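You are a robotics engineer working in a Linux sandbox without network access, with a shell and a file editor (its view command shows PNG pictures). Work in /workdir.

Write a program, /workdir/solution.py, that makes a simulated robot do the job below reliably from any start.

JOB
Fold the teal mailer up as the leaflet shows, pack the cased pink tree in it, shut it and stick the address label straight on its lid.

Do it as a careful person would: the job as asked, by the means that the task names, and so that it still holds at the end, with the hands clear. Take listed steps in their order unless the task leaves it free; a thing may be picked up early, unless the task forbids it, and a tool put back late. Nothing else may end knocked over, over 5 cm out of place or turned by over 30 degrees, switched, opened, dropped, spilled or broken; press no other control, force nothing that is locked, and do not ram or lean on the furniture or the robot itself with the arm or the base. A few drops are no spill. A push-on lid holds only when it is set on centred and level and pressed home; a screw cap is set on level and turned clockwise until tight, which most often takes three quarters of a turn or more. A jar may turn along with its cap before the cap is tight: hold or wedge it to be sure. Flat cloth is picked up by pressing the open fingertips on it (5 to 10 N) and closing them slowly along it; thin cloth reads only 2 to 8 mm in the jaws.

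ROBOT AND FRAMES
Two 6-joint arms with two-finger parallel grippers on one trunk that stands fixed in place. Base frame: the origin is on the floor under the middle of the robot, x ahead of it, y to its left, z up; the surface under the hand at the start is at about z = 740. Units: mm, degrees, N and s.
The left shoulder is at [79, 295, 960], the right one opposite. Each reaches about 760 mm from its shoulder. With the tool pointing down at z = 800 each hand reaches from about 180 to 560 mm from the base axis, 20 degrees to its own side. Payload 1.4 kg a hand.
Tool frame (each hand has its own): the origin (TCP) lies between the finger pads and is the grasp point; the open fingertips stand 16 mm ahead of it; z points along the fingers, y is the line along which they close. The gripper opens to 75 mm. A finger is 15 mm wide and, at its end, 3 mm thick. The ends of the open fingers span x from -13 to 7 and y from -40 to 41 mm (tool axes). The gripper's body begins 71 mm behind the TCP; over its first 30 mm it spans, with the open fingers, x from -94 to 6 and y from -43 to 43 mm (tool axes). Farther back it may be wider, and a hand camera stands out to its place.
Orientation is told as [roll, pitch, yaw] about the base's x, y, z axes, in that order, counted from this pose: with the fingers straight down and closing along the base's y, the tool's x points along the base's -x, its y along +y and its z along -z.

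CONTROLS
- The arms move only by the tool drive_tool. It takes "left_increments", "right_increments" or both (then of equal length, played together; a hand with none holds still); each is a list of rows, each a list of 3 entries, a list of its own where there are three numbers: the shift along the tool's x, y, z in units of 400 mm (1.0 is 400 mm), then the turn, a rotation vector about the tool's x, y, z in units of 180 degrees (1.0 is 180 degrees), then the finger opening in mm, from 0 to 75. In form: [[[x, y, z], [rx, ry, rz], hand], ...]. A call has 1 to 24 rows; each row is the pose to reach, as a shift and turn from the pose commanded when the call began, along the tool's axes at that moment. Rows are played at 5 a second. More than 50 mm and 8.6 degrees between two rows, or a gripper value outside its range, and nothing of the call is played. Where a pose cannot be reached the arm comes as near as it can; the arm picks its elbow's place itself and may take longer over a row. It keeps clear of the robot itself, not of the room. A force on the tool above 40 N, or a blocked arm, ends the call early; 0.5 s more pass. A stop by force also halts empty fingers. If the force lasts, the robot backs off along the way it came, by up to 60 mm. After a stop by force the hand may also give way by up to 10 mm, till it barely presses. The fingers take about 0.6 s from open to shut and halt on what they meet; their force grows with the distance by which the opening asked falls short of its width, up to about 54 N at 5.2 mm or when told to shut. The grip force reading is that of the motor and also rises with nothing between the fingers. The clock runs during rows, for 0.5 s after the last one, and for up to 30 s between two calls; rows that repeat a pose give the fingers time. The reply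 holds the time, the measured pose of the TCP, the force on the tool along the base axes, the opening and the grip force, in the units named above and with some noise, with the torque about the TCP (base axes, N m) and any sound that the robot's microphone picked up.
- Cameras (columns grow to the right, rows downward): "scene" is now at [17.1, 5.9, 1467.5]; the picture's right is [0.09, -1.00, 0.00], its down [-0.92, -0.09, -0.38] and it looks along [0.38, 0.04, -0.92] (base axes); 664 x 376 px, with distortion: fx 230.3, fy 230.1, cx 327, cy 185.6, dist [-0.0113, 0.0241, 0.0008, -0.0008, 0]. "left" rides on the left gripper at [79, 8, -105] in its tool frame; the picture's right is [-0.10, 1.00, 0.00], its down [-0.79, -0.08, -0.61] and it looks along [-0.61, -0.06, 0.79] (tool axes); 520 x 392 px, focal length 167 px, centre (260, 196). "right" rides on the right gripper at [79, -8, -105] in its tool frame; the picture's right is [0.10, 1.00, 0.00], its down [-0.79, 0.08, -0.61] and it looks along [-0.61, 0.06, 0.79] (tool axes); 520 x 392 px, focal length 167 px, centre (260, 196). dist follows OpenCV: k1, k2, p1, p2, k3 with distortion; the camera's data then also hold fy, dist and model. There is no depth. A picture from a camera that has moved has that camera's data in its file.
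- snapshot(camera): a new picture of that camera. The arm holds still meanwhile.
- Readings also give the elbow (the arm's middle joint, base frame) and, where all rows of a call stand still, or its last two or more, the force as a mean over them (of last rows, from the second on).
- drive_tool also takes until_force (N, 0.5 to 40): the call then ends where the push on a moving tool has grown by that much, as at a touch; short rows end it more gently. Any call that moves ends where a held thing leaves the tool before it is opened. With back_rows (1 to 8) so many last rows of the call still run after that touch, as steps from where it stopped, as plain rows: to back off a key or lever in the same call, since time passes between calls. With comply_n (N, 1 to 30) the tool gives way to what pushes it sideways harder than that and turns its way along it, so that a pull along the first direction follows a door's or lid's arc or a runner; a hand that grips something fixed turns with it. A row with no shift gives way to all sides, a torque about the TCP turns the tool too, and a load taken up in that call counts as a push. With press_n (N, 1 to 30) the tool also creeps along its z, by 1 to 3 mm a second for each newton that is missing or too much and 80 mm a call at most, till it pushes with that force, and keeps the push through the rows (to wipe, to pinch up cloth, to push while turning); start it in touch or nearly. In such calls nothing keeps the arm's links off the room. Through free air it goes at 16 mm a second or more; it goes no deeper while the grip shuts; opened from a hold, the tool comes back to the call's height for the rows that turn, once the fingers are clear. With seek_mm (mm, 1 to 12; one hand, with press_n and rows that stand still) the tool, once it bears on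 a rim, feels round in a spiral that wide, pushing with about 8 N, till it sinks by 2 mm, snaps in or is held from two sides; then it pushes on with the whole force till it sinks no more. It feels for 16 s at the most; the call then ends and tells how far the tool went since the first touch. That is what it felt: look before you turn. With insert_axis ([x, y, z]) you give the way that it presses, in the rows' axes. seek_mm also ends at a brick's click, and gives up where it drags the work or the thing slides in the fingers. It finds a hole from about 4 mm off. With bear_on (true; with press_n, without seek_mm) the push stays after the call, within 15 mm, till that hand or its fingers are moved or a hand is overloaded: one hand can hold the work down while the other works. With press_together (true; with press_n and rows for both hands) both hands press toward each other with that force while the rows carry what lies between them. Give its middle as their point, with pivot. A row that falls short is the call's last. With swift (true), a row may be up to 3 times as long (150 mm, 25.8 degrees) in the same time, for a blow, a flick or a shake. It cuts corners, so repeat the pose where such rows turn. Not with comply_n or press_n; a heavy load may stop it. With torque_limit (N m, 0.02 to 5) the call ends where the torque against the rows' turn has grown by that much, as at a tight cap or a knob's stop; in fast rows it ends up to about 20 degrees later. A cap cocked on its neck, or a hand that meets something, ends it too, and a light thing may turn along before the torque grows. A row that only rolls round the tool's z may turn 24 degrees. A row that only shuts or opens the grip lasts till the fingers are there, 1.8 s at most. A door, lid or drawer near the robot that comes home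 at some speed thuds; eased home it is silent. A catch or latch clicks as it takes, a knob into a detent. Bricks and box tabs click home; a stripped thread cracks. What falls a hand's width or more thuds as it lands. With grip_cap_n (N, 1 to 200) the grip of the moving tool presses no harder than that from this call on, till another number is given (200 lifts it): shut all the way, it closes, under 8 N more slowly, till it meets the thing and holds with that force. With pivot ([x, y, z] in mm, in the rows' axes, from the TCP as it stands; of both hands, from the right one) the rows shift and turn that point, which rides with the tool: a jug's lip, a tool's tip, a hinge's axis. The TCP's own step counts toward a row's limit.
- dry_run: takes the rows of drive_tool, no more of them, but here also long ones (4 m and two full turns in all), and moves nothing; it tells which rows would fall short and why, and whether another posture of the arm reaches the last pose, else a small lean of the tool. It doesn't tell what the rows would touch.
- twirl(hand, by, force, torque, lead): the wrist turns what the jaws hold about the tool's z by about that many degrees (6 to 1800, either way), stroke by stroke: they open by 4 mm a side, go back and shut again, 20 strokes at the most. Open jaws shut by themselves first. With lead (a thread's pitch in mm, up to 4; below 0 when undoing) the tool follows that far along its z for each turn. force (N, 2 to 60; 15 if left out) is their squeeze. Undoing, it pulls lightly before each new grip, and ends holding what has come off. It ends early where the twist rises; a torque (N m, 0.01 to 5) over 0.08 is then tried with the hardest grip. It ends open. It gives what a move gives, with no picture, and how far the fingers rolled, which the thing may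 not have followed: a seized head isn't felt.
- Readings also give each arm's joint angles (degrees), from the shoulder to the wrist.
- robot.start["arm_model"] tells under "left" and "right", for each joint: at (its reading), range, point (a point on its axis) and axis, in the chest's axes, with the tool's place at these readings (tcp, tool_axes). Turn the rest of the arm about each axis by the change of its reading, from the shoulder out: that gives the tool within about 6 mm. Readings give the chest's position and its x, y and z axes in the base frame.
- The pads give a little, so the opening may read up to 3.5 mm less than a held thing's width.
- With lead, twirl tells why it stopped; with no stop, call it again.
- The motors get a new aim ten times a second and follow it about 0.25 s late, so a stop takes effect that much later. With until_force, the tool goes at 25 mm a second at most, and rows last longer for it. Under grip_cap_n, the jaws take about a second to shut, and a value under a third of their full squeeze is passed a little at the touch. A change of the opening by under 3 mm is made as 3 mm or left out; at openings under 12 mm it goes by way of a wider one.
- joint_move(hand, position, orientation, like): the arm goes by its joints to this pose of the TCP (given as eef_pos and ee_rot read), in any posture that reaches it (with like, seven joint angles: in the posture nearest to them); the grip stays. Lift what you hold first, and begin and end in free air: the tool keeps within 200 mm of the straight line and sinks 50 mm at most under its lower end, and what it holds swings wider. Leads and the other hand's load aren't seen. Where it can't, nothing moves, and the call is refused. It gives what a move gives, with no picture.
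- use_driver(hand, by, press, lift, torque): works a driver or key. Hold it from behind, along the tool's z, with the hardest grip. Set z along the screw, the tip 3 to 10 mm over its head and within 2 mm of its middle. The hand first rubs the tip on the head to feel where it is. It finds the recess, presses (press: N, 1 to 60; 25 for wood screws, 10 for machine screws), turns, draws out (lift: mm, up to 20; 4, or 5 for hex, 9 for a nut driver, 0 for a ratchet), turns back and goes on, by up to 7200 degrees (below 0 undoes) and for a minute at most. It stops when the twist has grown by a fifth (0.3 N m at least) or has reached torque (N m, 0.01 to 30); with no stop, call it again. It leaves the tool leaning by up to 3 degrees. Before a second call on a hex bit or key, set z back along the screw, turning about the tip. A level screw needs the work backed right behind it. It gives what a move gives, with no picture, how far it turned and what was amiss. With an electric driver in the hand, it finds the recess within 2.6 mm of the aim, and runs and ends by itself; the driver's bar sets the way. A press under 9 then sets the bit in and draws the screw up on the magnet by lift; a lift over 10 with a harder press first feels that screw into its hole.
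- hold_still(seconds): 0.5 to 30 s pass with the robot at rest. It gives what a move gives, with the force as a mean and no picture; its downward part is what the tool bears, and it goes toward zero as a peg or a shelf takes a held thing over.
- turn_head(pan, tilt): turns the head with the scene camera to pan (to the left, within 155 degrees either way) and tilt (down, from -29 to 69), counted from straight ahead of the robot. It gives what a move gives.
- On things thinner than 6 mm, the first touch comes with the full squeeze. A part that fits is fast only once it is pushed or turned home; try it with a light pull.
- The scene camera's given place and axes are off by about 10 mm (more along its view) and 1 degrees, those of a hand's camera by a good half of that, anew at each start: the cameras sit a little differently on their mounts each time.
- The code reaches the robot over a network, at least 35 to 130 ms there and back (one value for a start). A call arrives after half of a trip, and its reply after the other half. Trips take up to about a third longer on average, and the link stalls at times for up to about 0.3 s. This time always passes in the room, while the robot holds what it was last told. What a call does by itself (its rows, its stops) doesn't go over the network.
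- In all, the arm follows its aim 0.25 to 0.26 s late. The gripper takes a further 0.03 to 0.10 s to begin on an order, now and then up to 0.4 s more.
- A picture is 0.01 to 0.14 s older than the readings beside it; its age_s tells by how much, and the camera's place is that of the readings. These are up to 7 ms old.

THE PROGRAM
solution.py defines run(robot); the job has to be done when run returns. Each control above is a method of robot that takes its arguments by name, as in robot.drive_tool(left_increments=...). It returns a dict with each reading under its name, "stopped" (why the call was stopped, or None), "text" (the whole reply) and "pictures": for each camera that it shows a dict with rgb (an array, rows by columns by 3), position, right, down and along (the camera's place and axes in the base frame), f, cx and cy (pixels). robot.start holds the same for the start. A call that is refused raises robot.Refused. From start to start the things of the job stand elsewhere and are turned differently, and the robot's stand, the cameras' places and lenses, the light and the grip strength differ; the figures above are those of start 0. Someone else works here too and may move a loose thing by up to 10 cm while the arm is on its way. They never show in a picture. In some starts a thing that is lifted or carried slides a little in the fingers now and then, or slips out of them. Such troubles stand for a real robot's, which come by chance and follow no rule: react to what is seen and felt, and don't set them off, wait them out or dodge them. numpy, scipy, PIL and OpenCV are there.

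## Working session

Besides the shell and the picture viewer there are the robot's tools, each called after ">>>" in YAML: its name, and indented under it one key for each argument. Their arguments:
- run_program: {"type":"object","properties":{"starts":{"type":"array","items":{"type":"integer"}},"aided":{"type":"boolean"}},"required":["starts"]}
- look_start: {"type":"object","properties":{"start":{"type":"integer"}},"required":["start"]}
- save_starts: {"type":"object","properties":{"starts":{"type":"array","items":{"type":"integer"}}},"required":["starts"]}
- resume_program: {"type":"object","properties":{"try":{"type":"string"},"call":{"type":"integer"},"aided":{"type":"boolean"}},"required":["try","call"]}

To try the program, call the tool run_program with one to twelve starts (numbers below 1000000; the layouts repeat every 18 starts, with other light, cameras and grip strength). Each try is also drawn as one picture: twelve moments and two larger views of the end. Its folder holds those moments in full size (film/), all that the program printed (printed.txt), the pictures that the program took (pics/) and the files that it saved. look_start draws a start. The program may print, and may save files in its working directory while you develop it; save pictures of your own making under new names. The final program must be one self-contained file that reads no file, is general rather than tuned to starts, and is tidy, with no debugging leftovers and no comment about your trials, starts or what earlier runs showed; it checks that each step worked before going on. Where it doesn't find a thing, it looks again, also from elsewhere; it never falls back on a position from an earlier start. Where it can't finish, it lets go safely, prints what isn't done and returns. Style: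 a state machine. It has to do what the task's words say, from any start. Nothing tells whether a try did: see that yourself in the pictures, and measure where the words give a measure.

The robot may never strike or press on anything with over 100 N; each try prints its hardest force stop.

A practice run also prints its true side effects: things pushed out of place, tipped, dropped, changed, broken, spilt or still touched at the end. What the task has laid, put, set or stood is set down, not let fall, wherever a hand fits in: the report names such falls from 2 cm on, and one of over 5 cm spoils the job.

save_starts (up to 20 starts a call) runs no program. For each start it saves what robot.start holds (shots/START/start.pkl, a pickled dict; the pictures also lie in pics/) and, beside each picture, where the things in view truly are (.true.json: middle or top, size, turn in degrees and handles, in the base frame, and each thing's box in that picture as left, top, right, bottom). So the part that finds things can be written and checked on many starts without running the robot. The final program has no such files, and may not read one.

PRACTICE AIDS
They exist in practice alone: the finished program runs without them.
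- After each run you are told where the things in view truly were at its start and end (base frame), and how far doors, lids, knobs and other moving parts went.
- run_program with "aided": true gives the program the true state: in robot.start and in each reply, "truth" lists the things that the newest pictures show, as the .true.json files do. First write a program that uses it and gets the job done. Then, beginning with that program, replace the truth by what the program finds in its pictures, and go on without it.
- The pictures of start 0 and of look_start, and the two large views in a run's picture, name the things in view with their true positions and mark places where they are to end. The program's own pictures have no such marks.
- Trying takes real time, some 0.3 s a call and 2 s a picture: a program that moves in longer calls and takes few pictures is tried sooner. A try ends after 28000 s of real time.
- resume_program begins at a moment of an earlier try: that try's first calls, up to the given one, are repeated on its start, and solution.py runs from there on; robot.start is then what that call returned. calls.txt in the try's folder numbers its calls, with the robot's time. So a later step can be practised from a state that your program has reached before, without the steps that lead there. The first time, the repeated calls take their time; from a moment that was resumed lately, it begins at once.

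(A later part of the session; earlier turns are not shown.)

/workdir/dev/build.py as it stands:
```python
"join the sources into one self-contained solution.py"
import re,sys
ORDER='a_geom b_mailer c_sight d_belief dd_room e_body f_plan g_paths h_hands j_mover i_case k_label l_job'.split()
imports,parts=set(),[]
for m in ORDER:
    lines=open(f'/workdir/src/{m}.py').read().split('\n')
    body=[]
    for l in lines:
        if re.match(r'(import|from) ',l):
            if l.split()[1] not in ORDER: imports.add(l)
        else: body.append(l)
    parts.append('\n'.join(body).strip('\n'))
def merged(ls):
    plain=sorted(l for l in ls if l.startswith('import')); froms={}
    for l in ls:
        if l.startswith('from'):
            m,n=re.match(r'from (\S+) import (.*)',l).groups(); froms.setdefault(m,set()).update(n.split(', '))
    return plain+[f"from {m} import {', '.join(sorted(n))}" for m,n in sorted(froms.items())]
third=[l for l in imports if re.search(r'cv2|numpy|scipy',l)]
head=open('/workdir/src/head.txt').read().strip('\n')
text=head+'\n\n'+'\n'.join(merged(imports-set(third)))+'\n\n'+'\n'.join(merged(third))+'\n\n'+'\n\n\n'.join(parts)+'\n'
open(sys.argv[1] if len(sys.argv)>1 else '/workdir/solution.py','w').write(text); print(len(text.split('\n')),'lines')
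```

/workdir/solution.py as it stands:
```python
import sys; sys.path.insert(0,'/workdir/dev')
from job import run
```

>>> run_program:
  starts: [216,218,220,221]

```text
start 216: the program ran to its end; ended at 2389 s after 1319 calls; force stops 0; side effects: none; picture: runs/120_start216/film.png
truly, at the start (base frame, mm): teal mailer middle [306.0, 104.0, 741.0], turned -61.0 degrees; cased pink tree middle [344.0, 336.0, 760.0], turned 153.0 degrees; teal mailer inside top [310.0, 106.0, 743.0], turned -61.0 degrees; address label middle [546.0, -200.0, 815.0], turned -76.0 degrees; teal mailer left back ear middle [329.0, 243.0, 741.0], turned to 0.0 degrees (shut 90.0, open 0.0); teal mailer left outer wall middle [250.0, 207.0, 741.0], turned to -0.0 degrees (shut 90.0, open 0.0); teal mailer left wall top middle [234.0, 236.0, 741.0], turned to 0.0 degrees (shut 90.0, open 0.0); teal mailer left lid wing middle [413.0, 275.0, 741.0], turned to 0.0 degrees (shut 90.0, open 0.0); teal mailer back wall middle [383.0, 147.0, 741.0], turned to -0.0 degrees (shut 90.0, open 0.0); teal mailer left inner wall middle [219.0, 264.0, 741.0], turned to 0.0 degrees (shut 90.0, open 0.0); teal mailer lid middle [459.0, 188.0, 741.0], turned to -0.0 degrees (shut 90.0, open 0.0); teal mailer left front ear middle [177.0, 160.0, 741.0], turned to -0.0 degrees (shut 90.0, open 0.0); teal mailer front wall middle [229.0, 62.0, 741.0], turned to 0.0 degrees (shut 90.0, open 0.0); teal mailer tuck flap middle [532.0, 228.0, 741.0], turned to -0.0 degrees (shut 90.0, open 0.0); yellow citrine tree middle [306.0, 475.0, 772.0], turned -90.0 degrees; teal mailer right back ear middle [435.0, 48.0, 741.0], turned to 0.0 degrees (shut 90.0, open 0.0)
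truly, at the end (base frame, mm): address label middle [413.0, -95.0, 799.0], turned -41.0 degrees; yellow citrine tree middle [306.0, 475.0, 772.0], turned -90.0 degrees; blue sodalite tree middle [386.0, 475.0, 772.0], turned -90.0 degrees; purple amethyst tree middle [351.0, 535.0, 772.0], turned -90.0 degrees; orange carnelian tree middle [271.0, 535.0, 772.0], turned -90.0 degrees; red garnet tree middle [471.0, 475.0, 772.0], turned -90.0 degrees; stepped side middle [383.0, 601.0, 850.0], turned -90.0 degrees; green aventurine tree middle [436.0, 535.0, 772.0], turned -90.0 degrees; stepped side middle [383.0, 649.0, 850.0], turned -90.0 degrees; slotted block middle [383.0, 625.0, 750.0], turned -90.0 degrees; teal mailer front wall middle [360.0, -135.0, 770.0], turned to 89.5 degrees (shut 90.0, open 0.0); teal mailer right wall top middle [464.0, -146.0, 800.0], turned to 80.3 degrees (shut 90.0, open 0.0); new roller middle [431.0, -700.0, 766.0], turned -90.0 degrees; teal mailer tuck flap middle [364.0, -131.0, 769.0], turned to 82.5 degrees (shut 90.0, open 0.0); roller cradle middle [431.0, -695.0, 752.0], turned -90.0 degrees; teal mailer right outer wall middle [466.0, -149.0, 771.0], turned to 89.6 degrees (shut 90.0, open 0.0)
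truly, parts that move: teal mailer left back ear turns from 90 (shut) to 0 (open) degrees: 0 at the start, 0 to 131.4 on the way, 89.5 at the end; teal mailer left outer wall turns from 90 (shut) to 0 (open) degrees: -0 at the start, -0.1 to 90.4 on the way, 89.6 at the end; teal mailer left wall top turns from 90 (shut) to 0 (open) degrees: 0 at the start, 0 to 91.7 on the way, 80.3 at the end; teal mailer left lid wing turns from 90 (shut) to 0 (open) degrees: 0 at the start, -1.9 to 153.3 on the way, 89 at the end; teal mailer back wall turns from 90 (shut) to 0 (open) degrees: -0 at the start, -0 to 91.7 on the way, 85.8 at the end; teal mailer left inner wall turns from 90 (shut) to 0 (open) degrees: 0 at the start, -0.2 to 115.4 on the way, 98.9 at the end; teal mailer lid turns from 90 (shut) to 0 (open) degrees: -0 at the start, -1.3 to 96.5 on the way, 96.4 at the end; teal mailer left front ear turns from 90 (shut) to 0 (open) degrees: -0 at the start, -13.2 to 134.7 on the way, 89.5 at the end
ft side: a move ended early: out of reach
  spot [520.  80. -20.] 2s
  advance 867 7 True [520.  80. -20.] 40s
  use ll 14 [[0, -40, -42], [0, -40, 0]] hold left back ear 26 5 at [513.  81. -21.] 49s
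848-944 [14] close the left side: True | back ?/85 Lfear ?/91 Lbear ?/95 Louter ?/91 Ltop ?/66 Linner ?/79 Rfear ?/77 Rbear ?/82 Rinner ?/30 | est 499 86 -15 249s 550M
  use ll 13 [[90, 4, 0], [90, 4, 0]] at [499.  86. -15.] 0s
  !! 955 heard: click, click
944-960 [15] press the left side home: True | front ?/89 Lbear ?/90 Ltop ?/80 Linner ?/100 Router ?/-3 | est 500 86 -15 19s 550M
  spot [400.  80.  10.] 5s
  advance 974 5 True [400.  80.  10.] 25s
  use rr 2 [[0, -28, 58], [0, -28, -2]] hold front 26 4 at [400.  83.  10.] 35s
960-1019 [16] crease the top of the right side: True | Rfear ?/82 Rbear ?/74 Router ?/25 Rtop ?/67 Rinner ?/5 | est 398 84 10 166s 550M
  use rr 12 [[0, -30, 42], [0, -30, 0]] hold front 26 4 at [398.  84.  10.] 0s
  !! 1058 heard: click, click
1019-1070 [17] close the right side: True | Rfear ?/89 Rbear ?/89 Router ?/89 Rtop ?/80 Rinner ?/100 | est 394 80 9 126s 550M
1070-1070 [18] press the right side home: True |  | est 394 80 9 0s 550M
  spot [320. -80.  20.] 6s
  advance 1086 7 True [320. -80.  20.] 29s
  use ll 3 [[-90, -30, 0], [-90, -30, 0]] at [321. -84.  20.] 44s
  case to [321. -84. 110.] None
1070-1114 [19] pack the tree: True | Lwing ?/8 | est 315 -84 23 95s 553M
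  use rr 0 [[30, -20, 0], [30, -20, 0]] hold lid 34 5 at [315. -84.  23.] 2s
1114-1150 [20] bend the tuck flap: True | tuck ?/69 | est 309 -85 21 89s 553M
  use ll 3 [[15, 30, -50], [15, -30, -50]] hold tuck 30 3 at [309. -85.  21.] 1s
   fit 1153 right 0.53 81
1150-1185 [21] bend the left wing: True | tuck ?/65 Lwing ?/89 | est 309 -87 21 79s 553M
  use rr 0 [[-90, 50, 20], [-105, 50, 20]] hold tuck 30 4 at [309. -87.  21.] 1s
1185-1220 [22] bend the right wing: True | tuck ?/69 Rwing ?/89 | est 308 -86 21 76s 553M
  spot [400. -80.  50.] 3s
  advance 1238 5 True [400. -80.  50.] 34s
1220-1242 [23] line the mailer up: True |  | est 401 -82 50 46s 553M
  use ll 15 [[-90, -40, -25], [-90, -40, 2]] at [401. -82.  50.] 0s
1242-1267 [24] shut the lid: True | back ?/90 lid ?/91 tuck ?/89 | est 404 -81 51 48s 553M
1267-1277 [25] take the label: True |  | est 404 -81 51 16s 553M
1277-1296 [26] lay the label on the lid: True |  | est 404 -80 51 43s 553M
1296-1319 [27] press the label down: True |  | est 404 -79 51 27s 553M
The mailer is folded, packed, shut and labelled.

start 218: the program ran to its end; ended at 1683 s after 974 calls; force stops 0; side effects: none; picture: runs/120_start218/film.png
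truly, at the start (base frame, mm): teal mailer middle [439.0, 99.0, 741.0], turned -147.0 degrees; cased pink tree middle [390.0, 389.0, 760.0], turned 6.0 degrees; teal mailer inside top [441.0, 96.0, 743.0], turned -147.0 degrees; address label middle [575.0, -251.0, 815.0], turned -101.0 degrees; teal mailer front wall middle [392.0, 173.0, 741.0], turned to 0.0 degrees (shut 90.0, open 0.0); teal mailer right front ear middle [299.0, 112.0, 741.0], turned to -0.0 degrees (shut 90.0, open 0.0); teal mailer left front ear middle [486.0, 232.0, 741.0], turned to -0.0 degrees (shut 90.0, open 0.0); teal mailer right outer wall middle [340.0, 36.0, 741.0], turned to -0.0 degrees (shut 90.0, open 0.0); teal mailer right wall top middle [313.0, 19.0, 741.0], turned to 0.0 degrees (shut 90.0, open 0.0); teal mailer left outer wall middle [538.0, 163.0, 741.0], turned to -0.0 degrees (shut 90.0, open 0.0); teal mailer right inner wall middle [286.0, 1.0, 741.0], turned to 0.0 degrees (shut 90.0, open 0.0); teal mailer left wall top middle [565.0, 180.0, 741.0], turned to 0.0 degrees (shut 90.0, open 0.0); teal mailer back wall middle [486.0, 25.0, 741.0], turned to -0.0 degrees (shut 90.0, open 0.0); teal mailer right back ear middle [392.0, -34.0, 741.0], turned to 0.0 degrees (shut 90.0, open 0.0); teal mailer left inner wall middle [592.0, 197.0, 741.0], turned to 0.0 degrees (shut 90.0, open 0.0); yellow citrine tree middle [406.0, 475.0, 772.0], turned -90.0 degrees
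truly, at the end (base frame, mm): address label middle [423.0, -38.0, 799.0], turned -53.0 degrees; yellow citrine tree middle [406.0, 475.0, 772.0], turned -90.0 degrees; orange carnelian tree middle [371.0, 535.0, 772.0], turned -90.0 degrees; blue sodalite tree middle [486.0, 475.0, 772.0], turned -90.0 degrees; purple amethyst tree middle [451.0, 535.0, 772.0], turned -90.0 degrees; stepped side middle [483.0, 601.0, 850.0], turned -90.0 degrees; green aventurine tree middle [536.0, 535.0, 772.0], turned -90.0 degrees; red garnet tree middle [571.0, 475.0, 772.0], turned -90.0 degrees; stepped side middle [483.0, 649.0, 850.0], turned -90.0 degrees; slotted block middle [484.0, 625.0, 750.0], turned -90.0 degrees; teal mailer left wall top middle [357.0, 37.0, 800.0], turned to 79.9 degrees (shut 90.0, open 0.0); teal mailer right wall top middle [461.0, -98.0, 800.0], turned to 79.7 degrees (shut 90.0, open 0.0); label feeder middle [614.0, -259.0, 777.0], turned -101.0 degrees; new roller middle [531.0, -700.0, 766.0], turned -90.0 degrees; roller cradle middle [531.0, -695.0, 752.0], turned -90.0 degrees; teal mailer left outer wall middle [355.0, 40.0, 771.0], turned to 89.6 degrees (shut 90.0, open 0.0)
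truly, parts that move: teal mailer front wall turns from 90 (shut) to 0 (open) degrees: 0 at the start, 0 to 141.6 on the way, 89.8 at the end; teal mailer right front ear turns from 90 (shut) to 0 (open) degrees: -0 at the start, -11 to 139.8 on the way, 89.5 at the end; teal mailer left front ear turns from 90 (shut) to 0 (open) degrees: -0 at the start, -11 to 131.4 on the way, 89.5 at the end; teal mailer right outer wall turns from 90 (shut) to 0 (open) degrees: -0 at the start, -0.1 to 90.5 on the way, 89.6 at the end; teal mailer right wall top turns from 90 (shut) to 0 (open) degrees: 0 at the start, 0 to 96.5 on the way, 79.7 at the end; teal mailer left outer wall turns from 90 (shut) to 0 (open) degrees: -0 at the start, -0.2 to 90.5 on the way, 89.6 at the end; teal mailer right inner wall turns from 90 (shut) to 0 (open) degrees: 0 at the start, 0 to 115.3 on the way, 99.5 at the end; teal mailer left wall top turns from 90 (shut) to 0 (open) degrees: 0 at the start, -0.2 to 103.2 on the way, 79.9 at the end
-139 -19 130s 533M
  use ll 9 [[0, -40, -42], [0, -40, 0]] hold left back ear 26 3 at [ 443. -139.  -19.] 0s
  STOP 549 stopped in row 3 (left hand): the held thing left the tool; the commanded pose is now the measured one
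  !! 572 heard: click, click
509-584 [14] close the left side: True | front ?/89 back ?/86 lid ?/8 Lfear ?/90 Lbear ?/89 Louter ?/89 Ltop ?/80 Linner ?/100 Rwing ?/4 | est 437 -132 -16 197s 533M
584-584 [15] press the left side home: True |  | est 437 -132 -16 0s 533M
  spot [ 440. -100.    0.] 7s
  advance 598 3 True [ 440. -100.    0.] 26s
  use rr 2 [[0, -28, 58], [0, -28, -2]] hold front 26 4 at [443. -97.   0.] 39s
584-641 [16] crease the top of the right side: True | lid ?/0 Router ?/20 Rtop ?/67 Rinner ?/8 | est 440 -97 0 169s 533M
  use rr 5 [[0, -40, 42], [0, -40, 0]] hold front 26 3 at [440. -97.   0.] 0s
  !! 678 heard: click, click
641-690 [17] close the right side: True | Rfear ?/90 Rbear ?/89 Router ?/90 Rtop ?/80 Rinner ?/100 | est 435 -102 -1 139s 533M
690-690 [18] press the right side home: True |  | est 435 -102 -1 0s 533M
690-692 [19] pack the tree: TROUBLE |  | est 435 -102 -1 3s 533M
pack the tree: there is no place where the hands can do it
  case to [455. 280. 165.] None
  spot [320. -40.  10.] 7s
  advance 730 6 True [320. -40.  10.] 27s
  use ll 4 [[-90, 0, 0], [-90, 0, 0]] at [321. -41.  10.] 39s
  case to [321. -41. 100.] None
695-761 [19] pack the tree: True |  | est 321 -41 10 99s 539M
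  use ll 2 [[-75, -40, -30], [-75, -40, -30]] hold lid 34 5 at [321. -41.  10.] 2s
761-797 [20] bend the tuck flap: True | tuck ?/66 Rwing ?/-0 | est 318 -43 11 79s 539M
  use ll 3 [[30, 40, -50], [30, -10, -60]] hold tuck 30 7 at [318. -43.  11.] 1s
797-833 [21] bend the left wing: True | Lwing ?/92 | est 317 -45 11 82s 539M
  use rr 1 [[-75, 50, 30], [-90, 50, 30]] hold tuck 30 7 at [317. -45.  11.] 1s
833-870 [22] bend the right wing: True | Rwing ?/89 | est 317 -43 11 75s 539M
  spot [400. -20.  40.] 4s
  advance 886 5 True [400. -20.  40.] 30s
870-890 [23] line the mailer up: True | Lwing ?/89 | est 402 -21 40 41s 539M
  use ll 10 [[-90, -28, -25], [-90, -28, 1]] at [402. -21.  40.] 0s
890-916 [24] shut the lid: True | back ?/90 lid ?/91 tuck ?/89 | est 408 -15 40 53s 539M
916-928 [25] take the label: True |  | est 408 -15 40 18s 539M
928-949 [26] lay the label on the lid: True |  | est 407 -16 39 51s 539M
949-974 [27] press the label down: True |  | est 407 -16 39 27s 539M
The mailer is folded, packed, shut and labelled.

start 220: the program ran to its end; ended at 1921 s after 1086 calls; force stops 0; side effects: none; picture: runs/120_start220/film.png
truly, at the start (base frame, mm): teal mailer middle [387.0, 115.0, 741.0], turned -139.0 degrees; cased pink tree middle [266.0, 305.0, 760.0], turned -13.0 degrees; teal mailer inside top [389.0, 112.0, 743.0], turned -139.0 degrees; address label middle [396.0, -253.0, 815.0], turned -78.0 degrees; teal mailer right inner wall middle [250.0, -5.0, 741.0], turned to 0.0 degrees (shut 90.0, open 0.0); teal mailer right wall top middle [274.0, 16.0, 741.0], turned to 0.0 degrees (shut 90.0, open 0.0); teal mailer front wall middle [329.0, 181.0, 741.0], turned to 0.0 degrees (shut 90.0, open 0.0); teal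 mailer right outer wall middle [298.0, 37.0, 741.0], turned to -0.0 degrees (shut 90.0, open 0.0); teal mailer right back ear middle [361.0, -24.0, 741.0], turned to 0.0 degrees (shut 90.0, open 0.0); teal mailer left front ear middle [413.0, 253.0, 741.0], turned to -0.0 degrees (shut 90.0, open 0.0); teal mailer right front ear middle [246.0, 106.0, 741.0], turned to -0.0 degrees (shut 90.0, open 0.0); teal mailer right lid wing middle [429.0, -82.0, 741.0], turned to 0.0 degrees (shut 90.0, open 0.0); teal mailer left outer wall middle [475.0, 192.0, 741.0], turned to -0.0 degrees (shut 90.0, open 0.0); yellow citrine tree middle [306.0, 425.0, 772.0], turned -90.0 degrees; blue sodalite tree middle [386.0, 425.0, 772.0], turned -90.0 degrees; teal mailer left wall top middle [499.0, 214.0, 741.0], turned to 0.0 degrees (shut 90.0, open 0.0)
truly, at the end (base frame, mm): address label middle [390.0, 37.0, 799.0], turned -48.0 degrees; yellow citrine tree middle [306.0, 425.0, 772.0], turned -90.0 degrees; orange carnelian tree middle [271.0, 485.0, 772.0], turned -90.0 degrees; purple amethyst tree middle [351.0, 485.0, 772.0], turned -90.0 degrees; blue sodalite tree middle [386.0, 425.0, 772.0], turned -90.0 degrees; stepped side middle [383.0, 551.0, 850.0], turned -90.0 degrees; green aventurine tree middle [436.0, 485.0, 772.0], turned -90.0 degrees; stepped side middle [383.0, 599.0, 850.0], turned -90.0 degrees; red garnet tree middle [471.0, 425.0, 772.0], turned -90.0 degrees; slotted block middle [383.0, 575.0, 750.0], turned -90.0 degrees; label feeder middle [435.0, -244.0, 777.0], turned -78.0 degrees; teal mailer left wall top middle [323.0, 106.0, 800.0], turned to 80.5 degrees (shut 90.0, open 0.0); teal mailer left outer wall middle [321.0, 109.0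, 771.0], turned to 89.6 degrees (shut 90.0, open 0.0); teal mailer left lid wing middle [331.0, 102.0, 776.0], turned to 89.0 degrees (shut 90.0, open 0.0); teal mailer left inner wall middle [326.0, 103.0, 772.0], turned to 98.7 degrees (shut 90.0, open 0.0); walnut stand base middle [383.0, 750.0, 749.0], turned -90.0 degrees
truly, parts that move: teal mailer right inner wall turns from 90 (shut) to 0 (open) degrees: 0 at the start, 0 to 111.9 on the way, 99.5 at the end; teal mailer right wall top turns from 90 (shut) to 0 (open) degrees: 0 at the start, 0 to 93.9 on the way, 79.6 at the end; teal mailer front wall turns from 90 (shut) to 0 (open) degrees: 0 at the start, 0 to 143.4 on the way, 90.5 at the end; teal mailer right outer wall turns from 90 (shut) to 0 (open) degrees: -0 at the start, -0.2 to 90.4 on the way, 89.6 at the end; teal mailer right back ear turns from 90 (shut) to 0 (open) degrees: 0 at the start, 0 to 135.5 on the way, 89.5 at the end; teal mailer left front ear turns from 90 (shut) to 0 (open) degrees: -0 at the start, -14.8 to 136.2 on the way, 89.5 at the end; teal mailer right front ear turns from 90 (shut) to 0 (open) degrees: -0 at the start, -14.8 to 134.9 on the way, 89.5 at the end; teal mailer right lid wing turns from 90 (shut) to 0 (open) degrees: 0 at the start, 0 to 154 on the way, 89 at the end
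 est 415 22 -16 16s 547M
  spot [440. 200.  30.] 4s
  advance 698 8 True [440. 200.  30.] 32s
  use rr 2 [[0, -28, 58], [0, -28, -2]] hold front 26 3 at [440. 202.  30.] 40s
683-745 [16] crease the top of the right side: True | Rbear ?/76 Router ?/27 Rtop ?/67 Rinner ?/3 | est 441 199 29 177s 547M
  use rr 7 [[0, -40, 42], [0, -40, 0]] hold front 26 10 at [441. 199.  29.] 0s
  STOP 780 stopped in row 3 (right hand): the held thing left the tool; the commanded pose is now the measured one
  !! 787 heard: click, click
745-799 [17] close the right side: True | Rfear ?/90 Rbear ?/89 Router ?/89 Rtop ?/80 Rinner ?/100 | est 438 197 29 138s 547M
799-799 [18] press the right side home: True |  | est 438 197 29 0s 547M
799-801 [19] pack the tree: TROUBLE |  | est 438 197 29 2s 547M
pack the tree: there is no place where the hands can do it
804-806 [19] pack the tree: TROUBLE |  | est 438 198 29 12s 547M
pack the tree: there is no place where the hands can do it
809-811 [19] pack the tree: TROUBLE |  | est 438 198 29 2s 547M
pack the tree: there is no place where the hands can do it
814-816 [19] pack the tree: TROUBLE |  | est 438 198 29 14s 547M
pack the tree: there is no place where the hands can do it
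  spot [320.  40.  20.] 5s
  advance 837 7 True [320.  40.  20.] 31s
  use ll 4 [[-90, -10, 0], [-90, -10, 0]] at [321.  36.  20.] 41s
  case to [321.  36. 110.] None
819-866 [19] pack the tree: True |  | est 321 36 20 87s 552M
  use ll 3 [[-75, -40, -40], [-75, -40, -30]] hold lid 34 4 at [321.  36.  20.] 2s
866-905 [20] bend the tuck flap: True | tuck ?/67 | est 320 35 21 84s 552M
  use ll 3 [[60, 50, -30], [60, 20, -50]] hold tuck 30 7 at [320.  35.  21.] 1s
905-939 [21] bend the left wing: True | front ?/90 Lwing ?/89 | est 320 33 21 74s 552M
  use rr 1 [[-30, 20, 60], [-30, -10, 60]] hold tuck 30 7 at [320.  33.  21.] 1s
939-979 [22] bend the right wing: True | Rwing ?/89 | est 317 33 21 75s 552M
  spot [380.  40.  40.] 3s
  advance 995 4 True [380.  40.  40.] 28s
979-999 [23] line the mailer up: True |  | est 381 37 40 36s 552M
  use ll 11 [[-90, -28, -26], [-90, -28, 2]] at [381.  37.  40.] 0s
999-1028 [24] shut the lid: True | back ?/90 lid ?/91 tuck ?/89 | est 382 37 40 49s 552M
1028-1039 [25] take the label: True |  | est 382 37 40 20s 552M
1039-1061 [26] lay the label on the lid: True |  | est 382 38 40 55s 552M
   fit 1065 left 0.60 72
1061-1086 [27] press the label down: True |  | est 382 37 40 24s 552M
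The mailer is folded, packed, shut and labelled.

start 221: the program ran to its end; ended at 2086 s after 1164 calls; force stops 0; side effects: none; picture: runs/120_start221/film.png
truly, at the start (base frame, mm): teal mailer middle [355.0, 7.0, 741.0], turned -108.0 degrees; cased pink tree middle [573.0, 179.0, 760.0], turned -118.0 degrees; teal mailer inside top [359.0, 5.0, 743.0], turned -108.0 degrees; address label middle [573.0, -325.0, 815.0], turned -76.0 degrees; orange carnelian tree middle [321.0, 435.0, 772.0], turned -90.0 degrees; yellow citrine tree middle [356.0, 375.0, 772.0], turned -90.0 degrees; purple amethyst tree middle [401.0, 435.0, 772.0], turned -90.0 degrees; stepped side middle [433.0, 501.0, 850.0], turned -90.0 degrees; blue sodalite tree middle [436.0, 375.0, 772.0], turned -90.0 degrees; stepped side middle [433.0, 549.0, 850.0], turned -90.0 degrees; slotted block middle [434.0, 525.0, 750.0], turned -90.0 degrees; green aventurine tree middle [486.0, 435.0, 772.0], turned -90.0 degrees; red garnet tree middle [521.0, 375.0, 772.0], turned -90.0 degrees; walnut stand base middle [433.0, 700.0, 749.0], turned -90.0 degrees; teal mailer left inner wall middle [411.0, 180.0, 741.0], turned to 0.0 degrees (shut 90.0, open 0.0); teal mailer left front ear middle [307.0, 139.0, 741.0], turned to -0.0 degrees (shut 90.0, open 0.0)
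truly, at the end (base frame, mm): address label middle [418.0, -120.0, 799.0], turned -39.0 degrees; orange carnelian tree middle [321.0, 435.0, 772.0], turned -90.0 degrees; yellow citrine tree middle [356.0, 375.0, 772.0], turned -90.0 degrees; purple amethyst tree middle [401.0, 435.0, 772.0], turned -90.0 degrees; stepped side middle [433.0, 501.0, 850.0], turned -90.0 degrees; blue sodalite tree middle [436.0, 375.0, 772.0], turned -90.0 degrees; stepped side middle [433.0, 549.0, 850.0], turned -90.0 degrees; green aventurine tree middle [486.0, 435.0, 772.0], turned -90.0 degrees; slotted block middle [434.0, 525.0, 750.0], turned -90.0 degrees; red garnet tree middle [521.0, 375.0, 772.0], turned -90.0 degrees; teal mailer front wall middle [369.0, -162.0, 770.0], turned to 89.9 degrees (shut 90.0, open 0.0); teal mailer tuck flap middle [372.0, -159.0, 769.0], turned to 84.6 degrees (shut 90.0, open 0.0); teal mailer right wall top middle [472.0, -170.0, 800.0], turned to 79.8 degrees (shut 90.0, open 0.0); teal mailer right inner wall middle [470.0, -168.0, 772.0], turned to 99.4 degrees (shut 90.0, open 0.0); teal mailer right outer wall middle [475.0, -172.0, 771.0], turned to 89.6 degrees (shut 90.0, open 0.0); teal mailer lid middle [409.0, -113.0, 797.0], turned to 94.6 degrees (shut 90.0, open 0.0)
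truly, parts that move: teal mailer left inner wall turns from 90 (shut) to 0 (open) degrees: 0 at the start, 0 to 120.1 on the way, 98.9 at the end; teal mailer left front ear turns from 90 (shut) to 0 (open) degrees: -0 at the start, -13.7 to 130.8 on the way, 89.5 at the end; teal mailer left wall top turns from 90 (shut) to 0 (open) degrees: 0 at the start, -0.2 to 99.3 on the way, 80.3 at the end; teal mailer left outer wall turns from 90 (shut) to 0 (open) degrees: -0 at the start, -0.1 to 90.5 on the way, 89.6 at the end; teal mailer left back ear turns from 90 (shut) to 0 (open) degrees: 0 at the start, -0.2 to 134.4 on the way, 89.5 at the end; teal mailer right back ear turns from 90 (shut) to 0 (open) degrees: 0 at the start, -0.1 to 138.2 on the way, 89.5 at the end; teal mailer right inner wall turns from 90 (shut) to 0 (open) degrees: 0 at the start, 0 to 114.1 on the way, 99.4 at the end; teal mailer right lid wing turns from 90 (shut) to 0 (open) degrees: 0 at the start, 0 to 154.7 on the way, 89 at the end
-30.] 0s
  STOP 729 stopped in row 3 (left hand): the held thing left the tool; the commanded pose is now the measured one
   fit 759 left 0.56 89
689-767 [14] close the left side: True | front ?/84 back ?/85 Lfear ?/89 Lbear ?/88 Louter ?/94 Ltop ?/80 Linner ?/106 | est 418 -165 -31 204s 535M
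  use rl 15 [[90, -4, 0], [90, -4, 0]] at [ 418. -165.  -31.] 0s
  !! 775 heard: click, click
767-780 [15] press the left side home: True | front ?/89 Louter ?/90 Linner ?/100 | est 417 -164 -31 18s 535M
  spot [ 440. -160.    0.] 5s
  advance 796 4 True [ 440. -160.    0.] 33s
  use rr 2 [[0, -28, 58], [0, -28, -2]] hold front 26 3 at [ 443. -154.    0.] 42s
780-843 [16] crease the top of the right side: True | Router ?/20 Rtop ?/67 Rinner ?/10 | est 443 -154 1 185s 535M
  use rr 6 [[0, -40, 42], [0, -40, 0]] hold front 26 5 at [ 443. -154.    1.] 0s
  !! 882 heard: click, click
843-894 [17] close the right side: True | Rfear ?/90 Rbear ?/90 Router ?/90 Rtop ?/80 Rinner ?/100 | est 443 -159 0 147s 535M
894-894 [18] press the right side home: True |  | est 443 -159 0 0s 535M
  spot [ 320. -160.   30.] 7s
  advance 912 6 True [ 320. -160.   30.] 33s
  use ll 4 [[-90, -30, 0], [-90, -30, 0]] at [ 317. -160.   31.] 46s
  case to [ 317. -160.  121.] None
894-941 [19] pack the tree: True |  | est 317 -159 31 98s 548M
  use rr 0 [[30, -20, 0], [30, -20, 0]] hold lid 34 5 at [ 317. -159.   31.] 2s
   fit 944 left 0.50 130
941-980 [20] bend the tuck flap: True | tuck ?/65 | est 314 -161 30 93s 548M
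  use ll 3 [[0, 20, -60], [15, -20, -60]] hold tuck 30 9 at [ 314. -161.   30.] 1s
   fit 983 right 0.57 82
   fit 993 left 0.58 94
980-1019 [21] bend the left wing: True | tuck ?/56 Lwing ?/89 | est 316 -160 29 88s 548M
  use rr 0 [[-90, 50, 30], [-105, 40, 20]] hold tuck 30 11 at [ 316. -160.   29.] 1s
1019-1056 [22] bend the right wing: True | tuck ?/61 Rwing ?/89 | est 314 -160 30 73s 548M
  spot [ 400. -120.   50.] 3s
  advance 1070 5 True [ 400. -120.   50.] 26s
1056-1074 [23] line the mailer up: True |  | est 405 -122 51 33s 548M
  use ll 13 [[-90, -40, -26], [-90, -40, 2]] at [ 405. -122.   51.] 0s
1074-1104 [24] shut the lid: True | back ?/91 lid ?/91 tuck ?/89 | est 412 -117 51 49s 548M
1104-1116 [25] take the label: True |  | est 412 -117 51 16s 548M
1116-1137 [26] lay the label on the lid: True |  | est 410 -119 50 51s 548M
   fit 1141 right 0.53 69
1137-1164 [27] press the label down: True |  | est 410 -119 50 27s 548M
The mailer is folded, packed, shut and labelled.
```

```bash
cd /workdir; python3 dev/build.py; wc -l solution.py; diff solution.py w/sol_120.py && echo same; ls runs | tail -12
```

```text
3018 lines
3017 solution.py
same
118_start131
118_start145
118_start150
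118_start158
119_start199
119_start201
119_start204
119_start206
120_start216
120_start218
120_start220
120_start221
```

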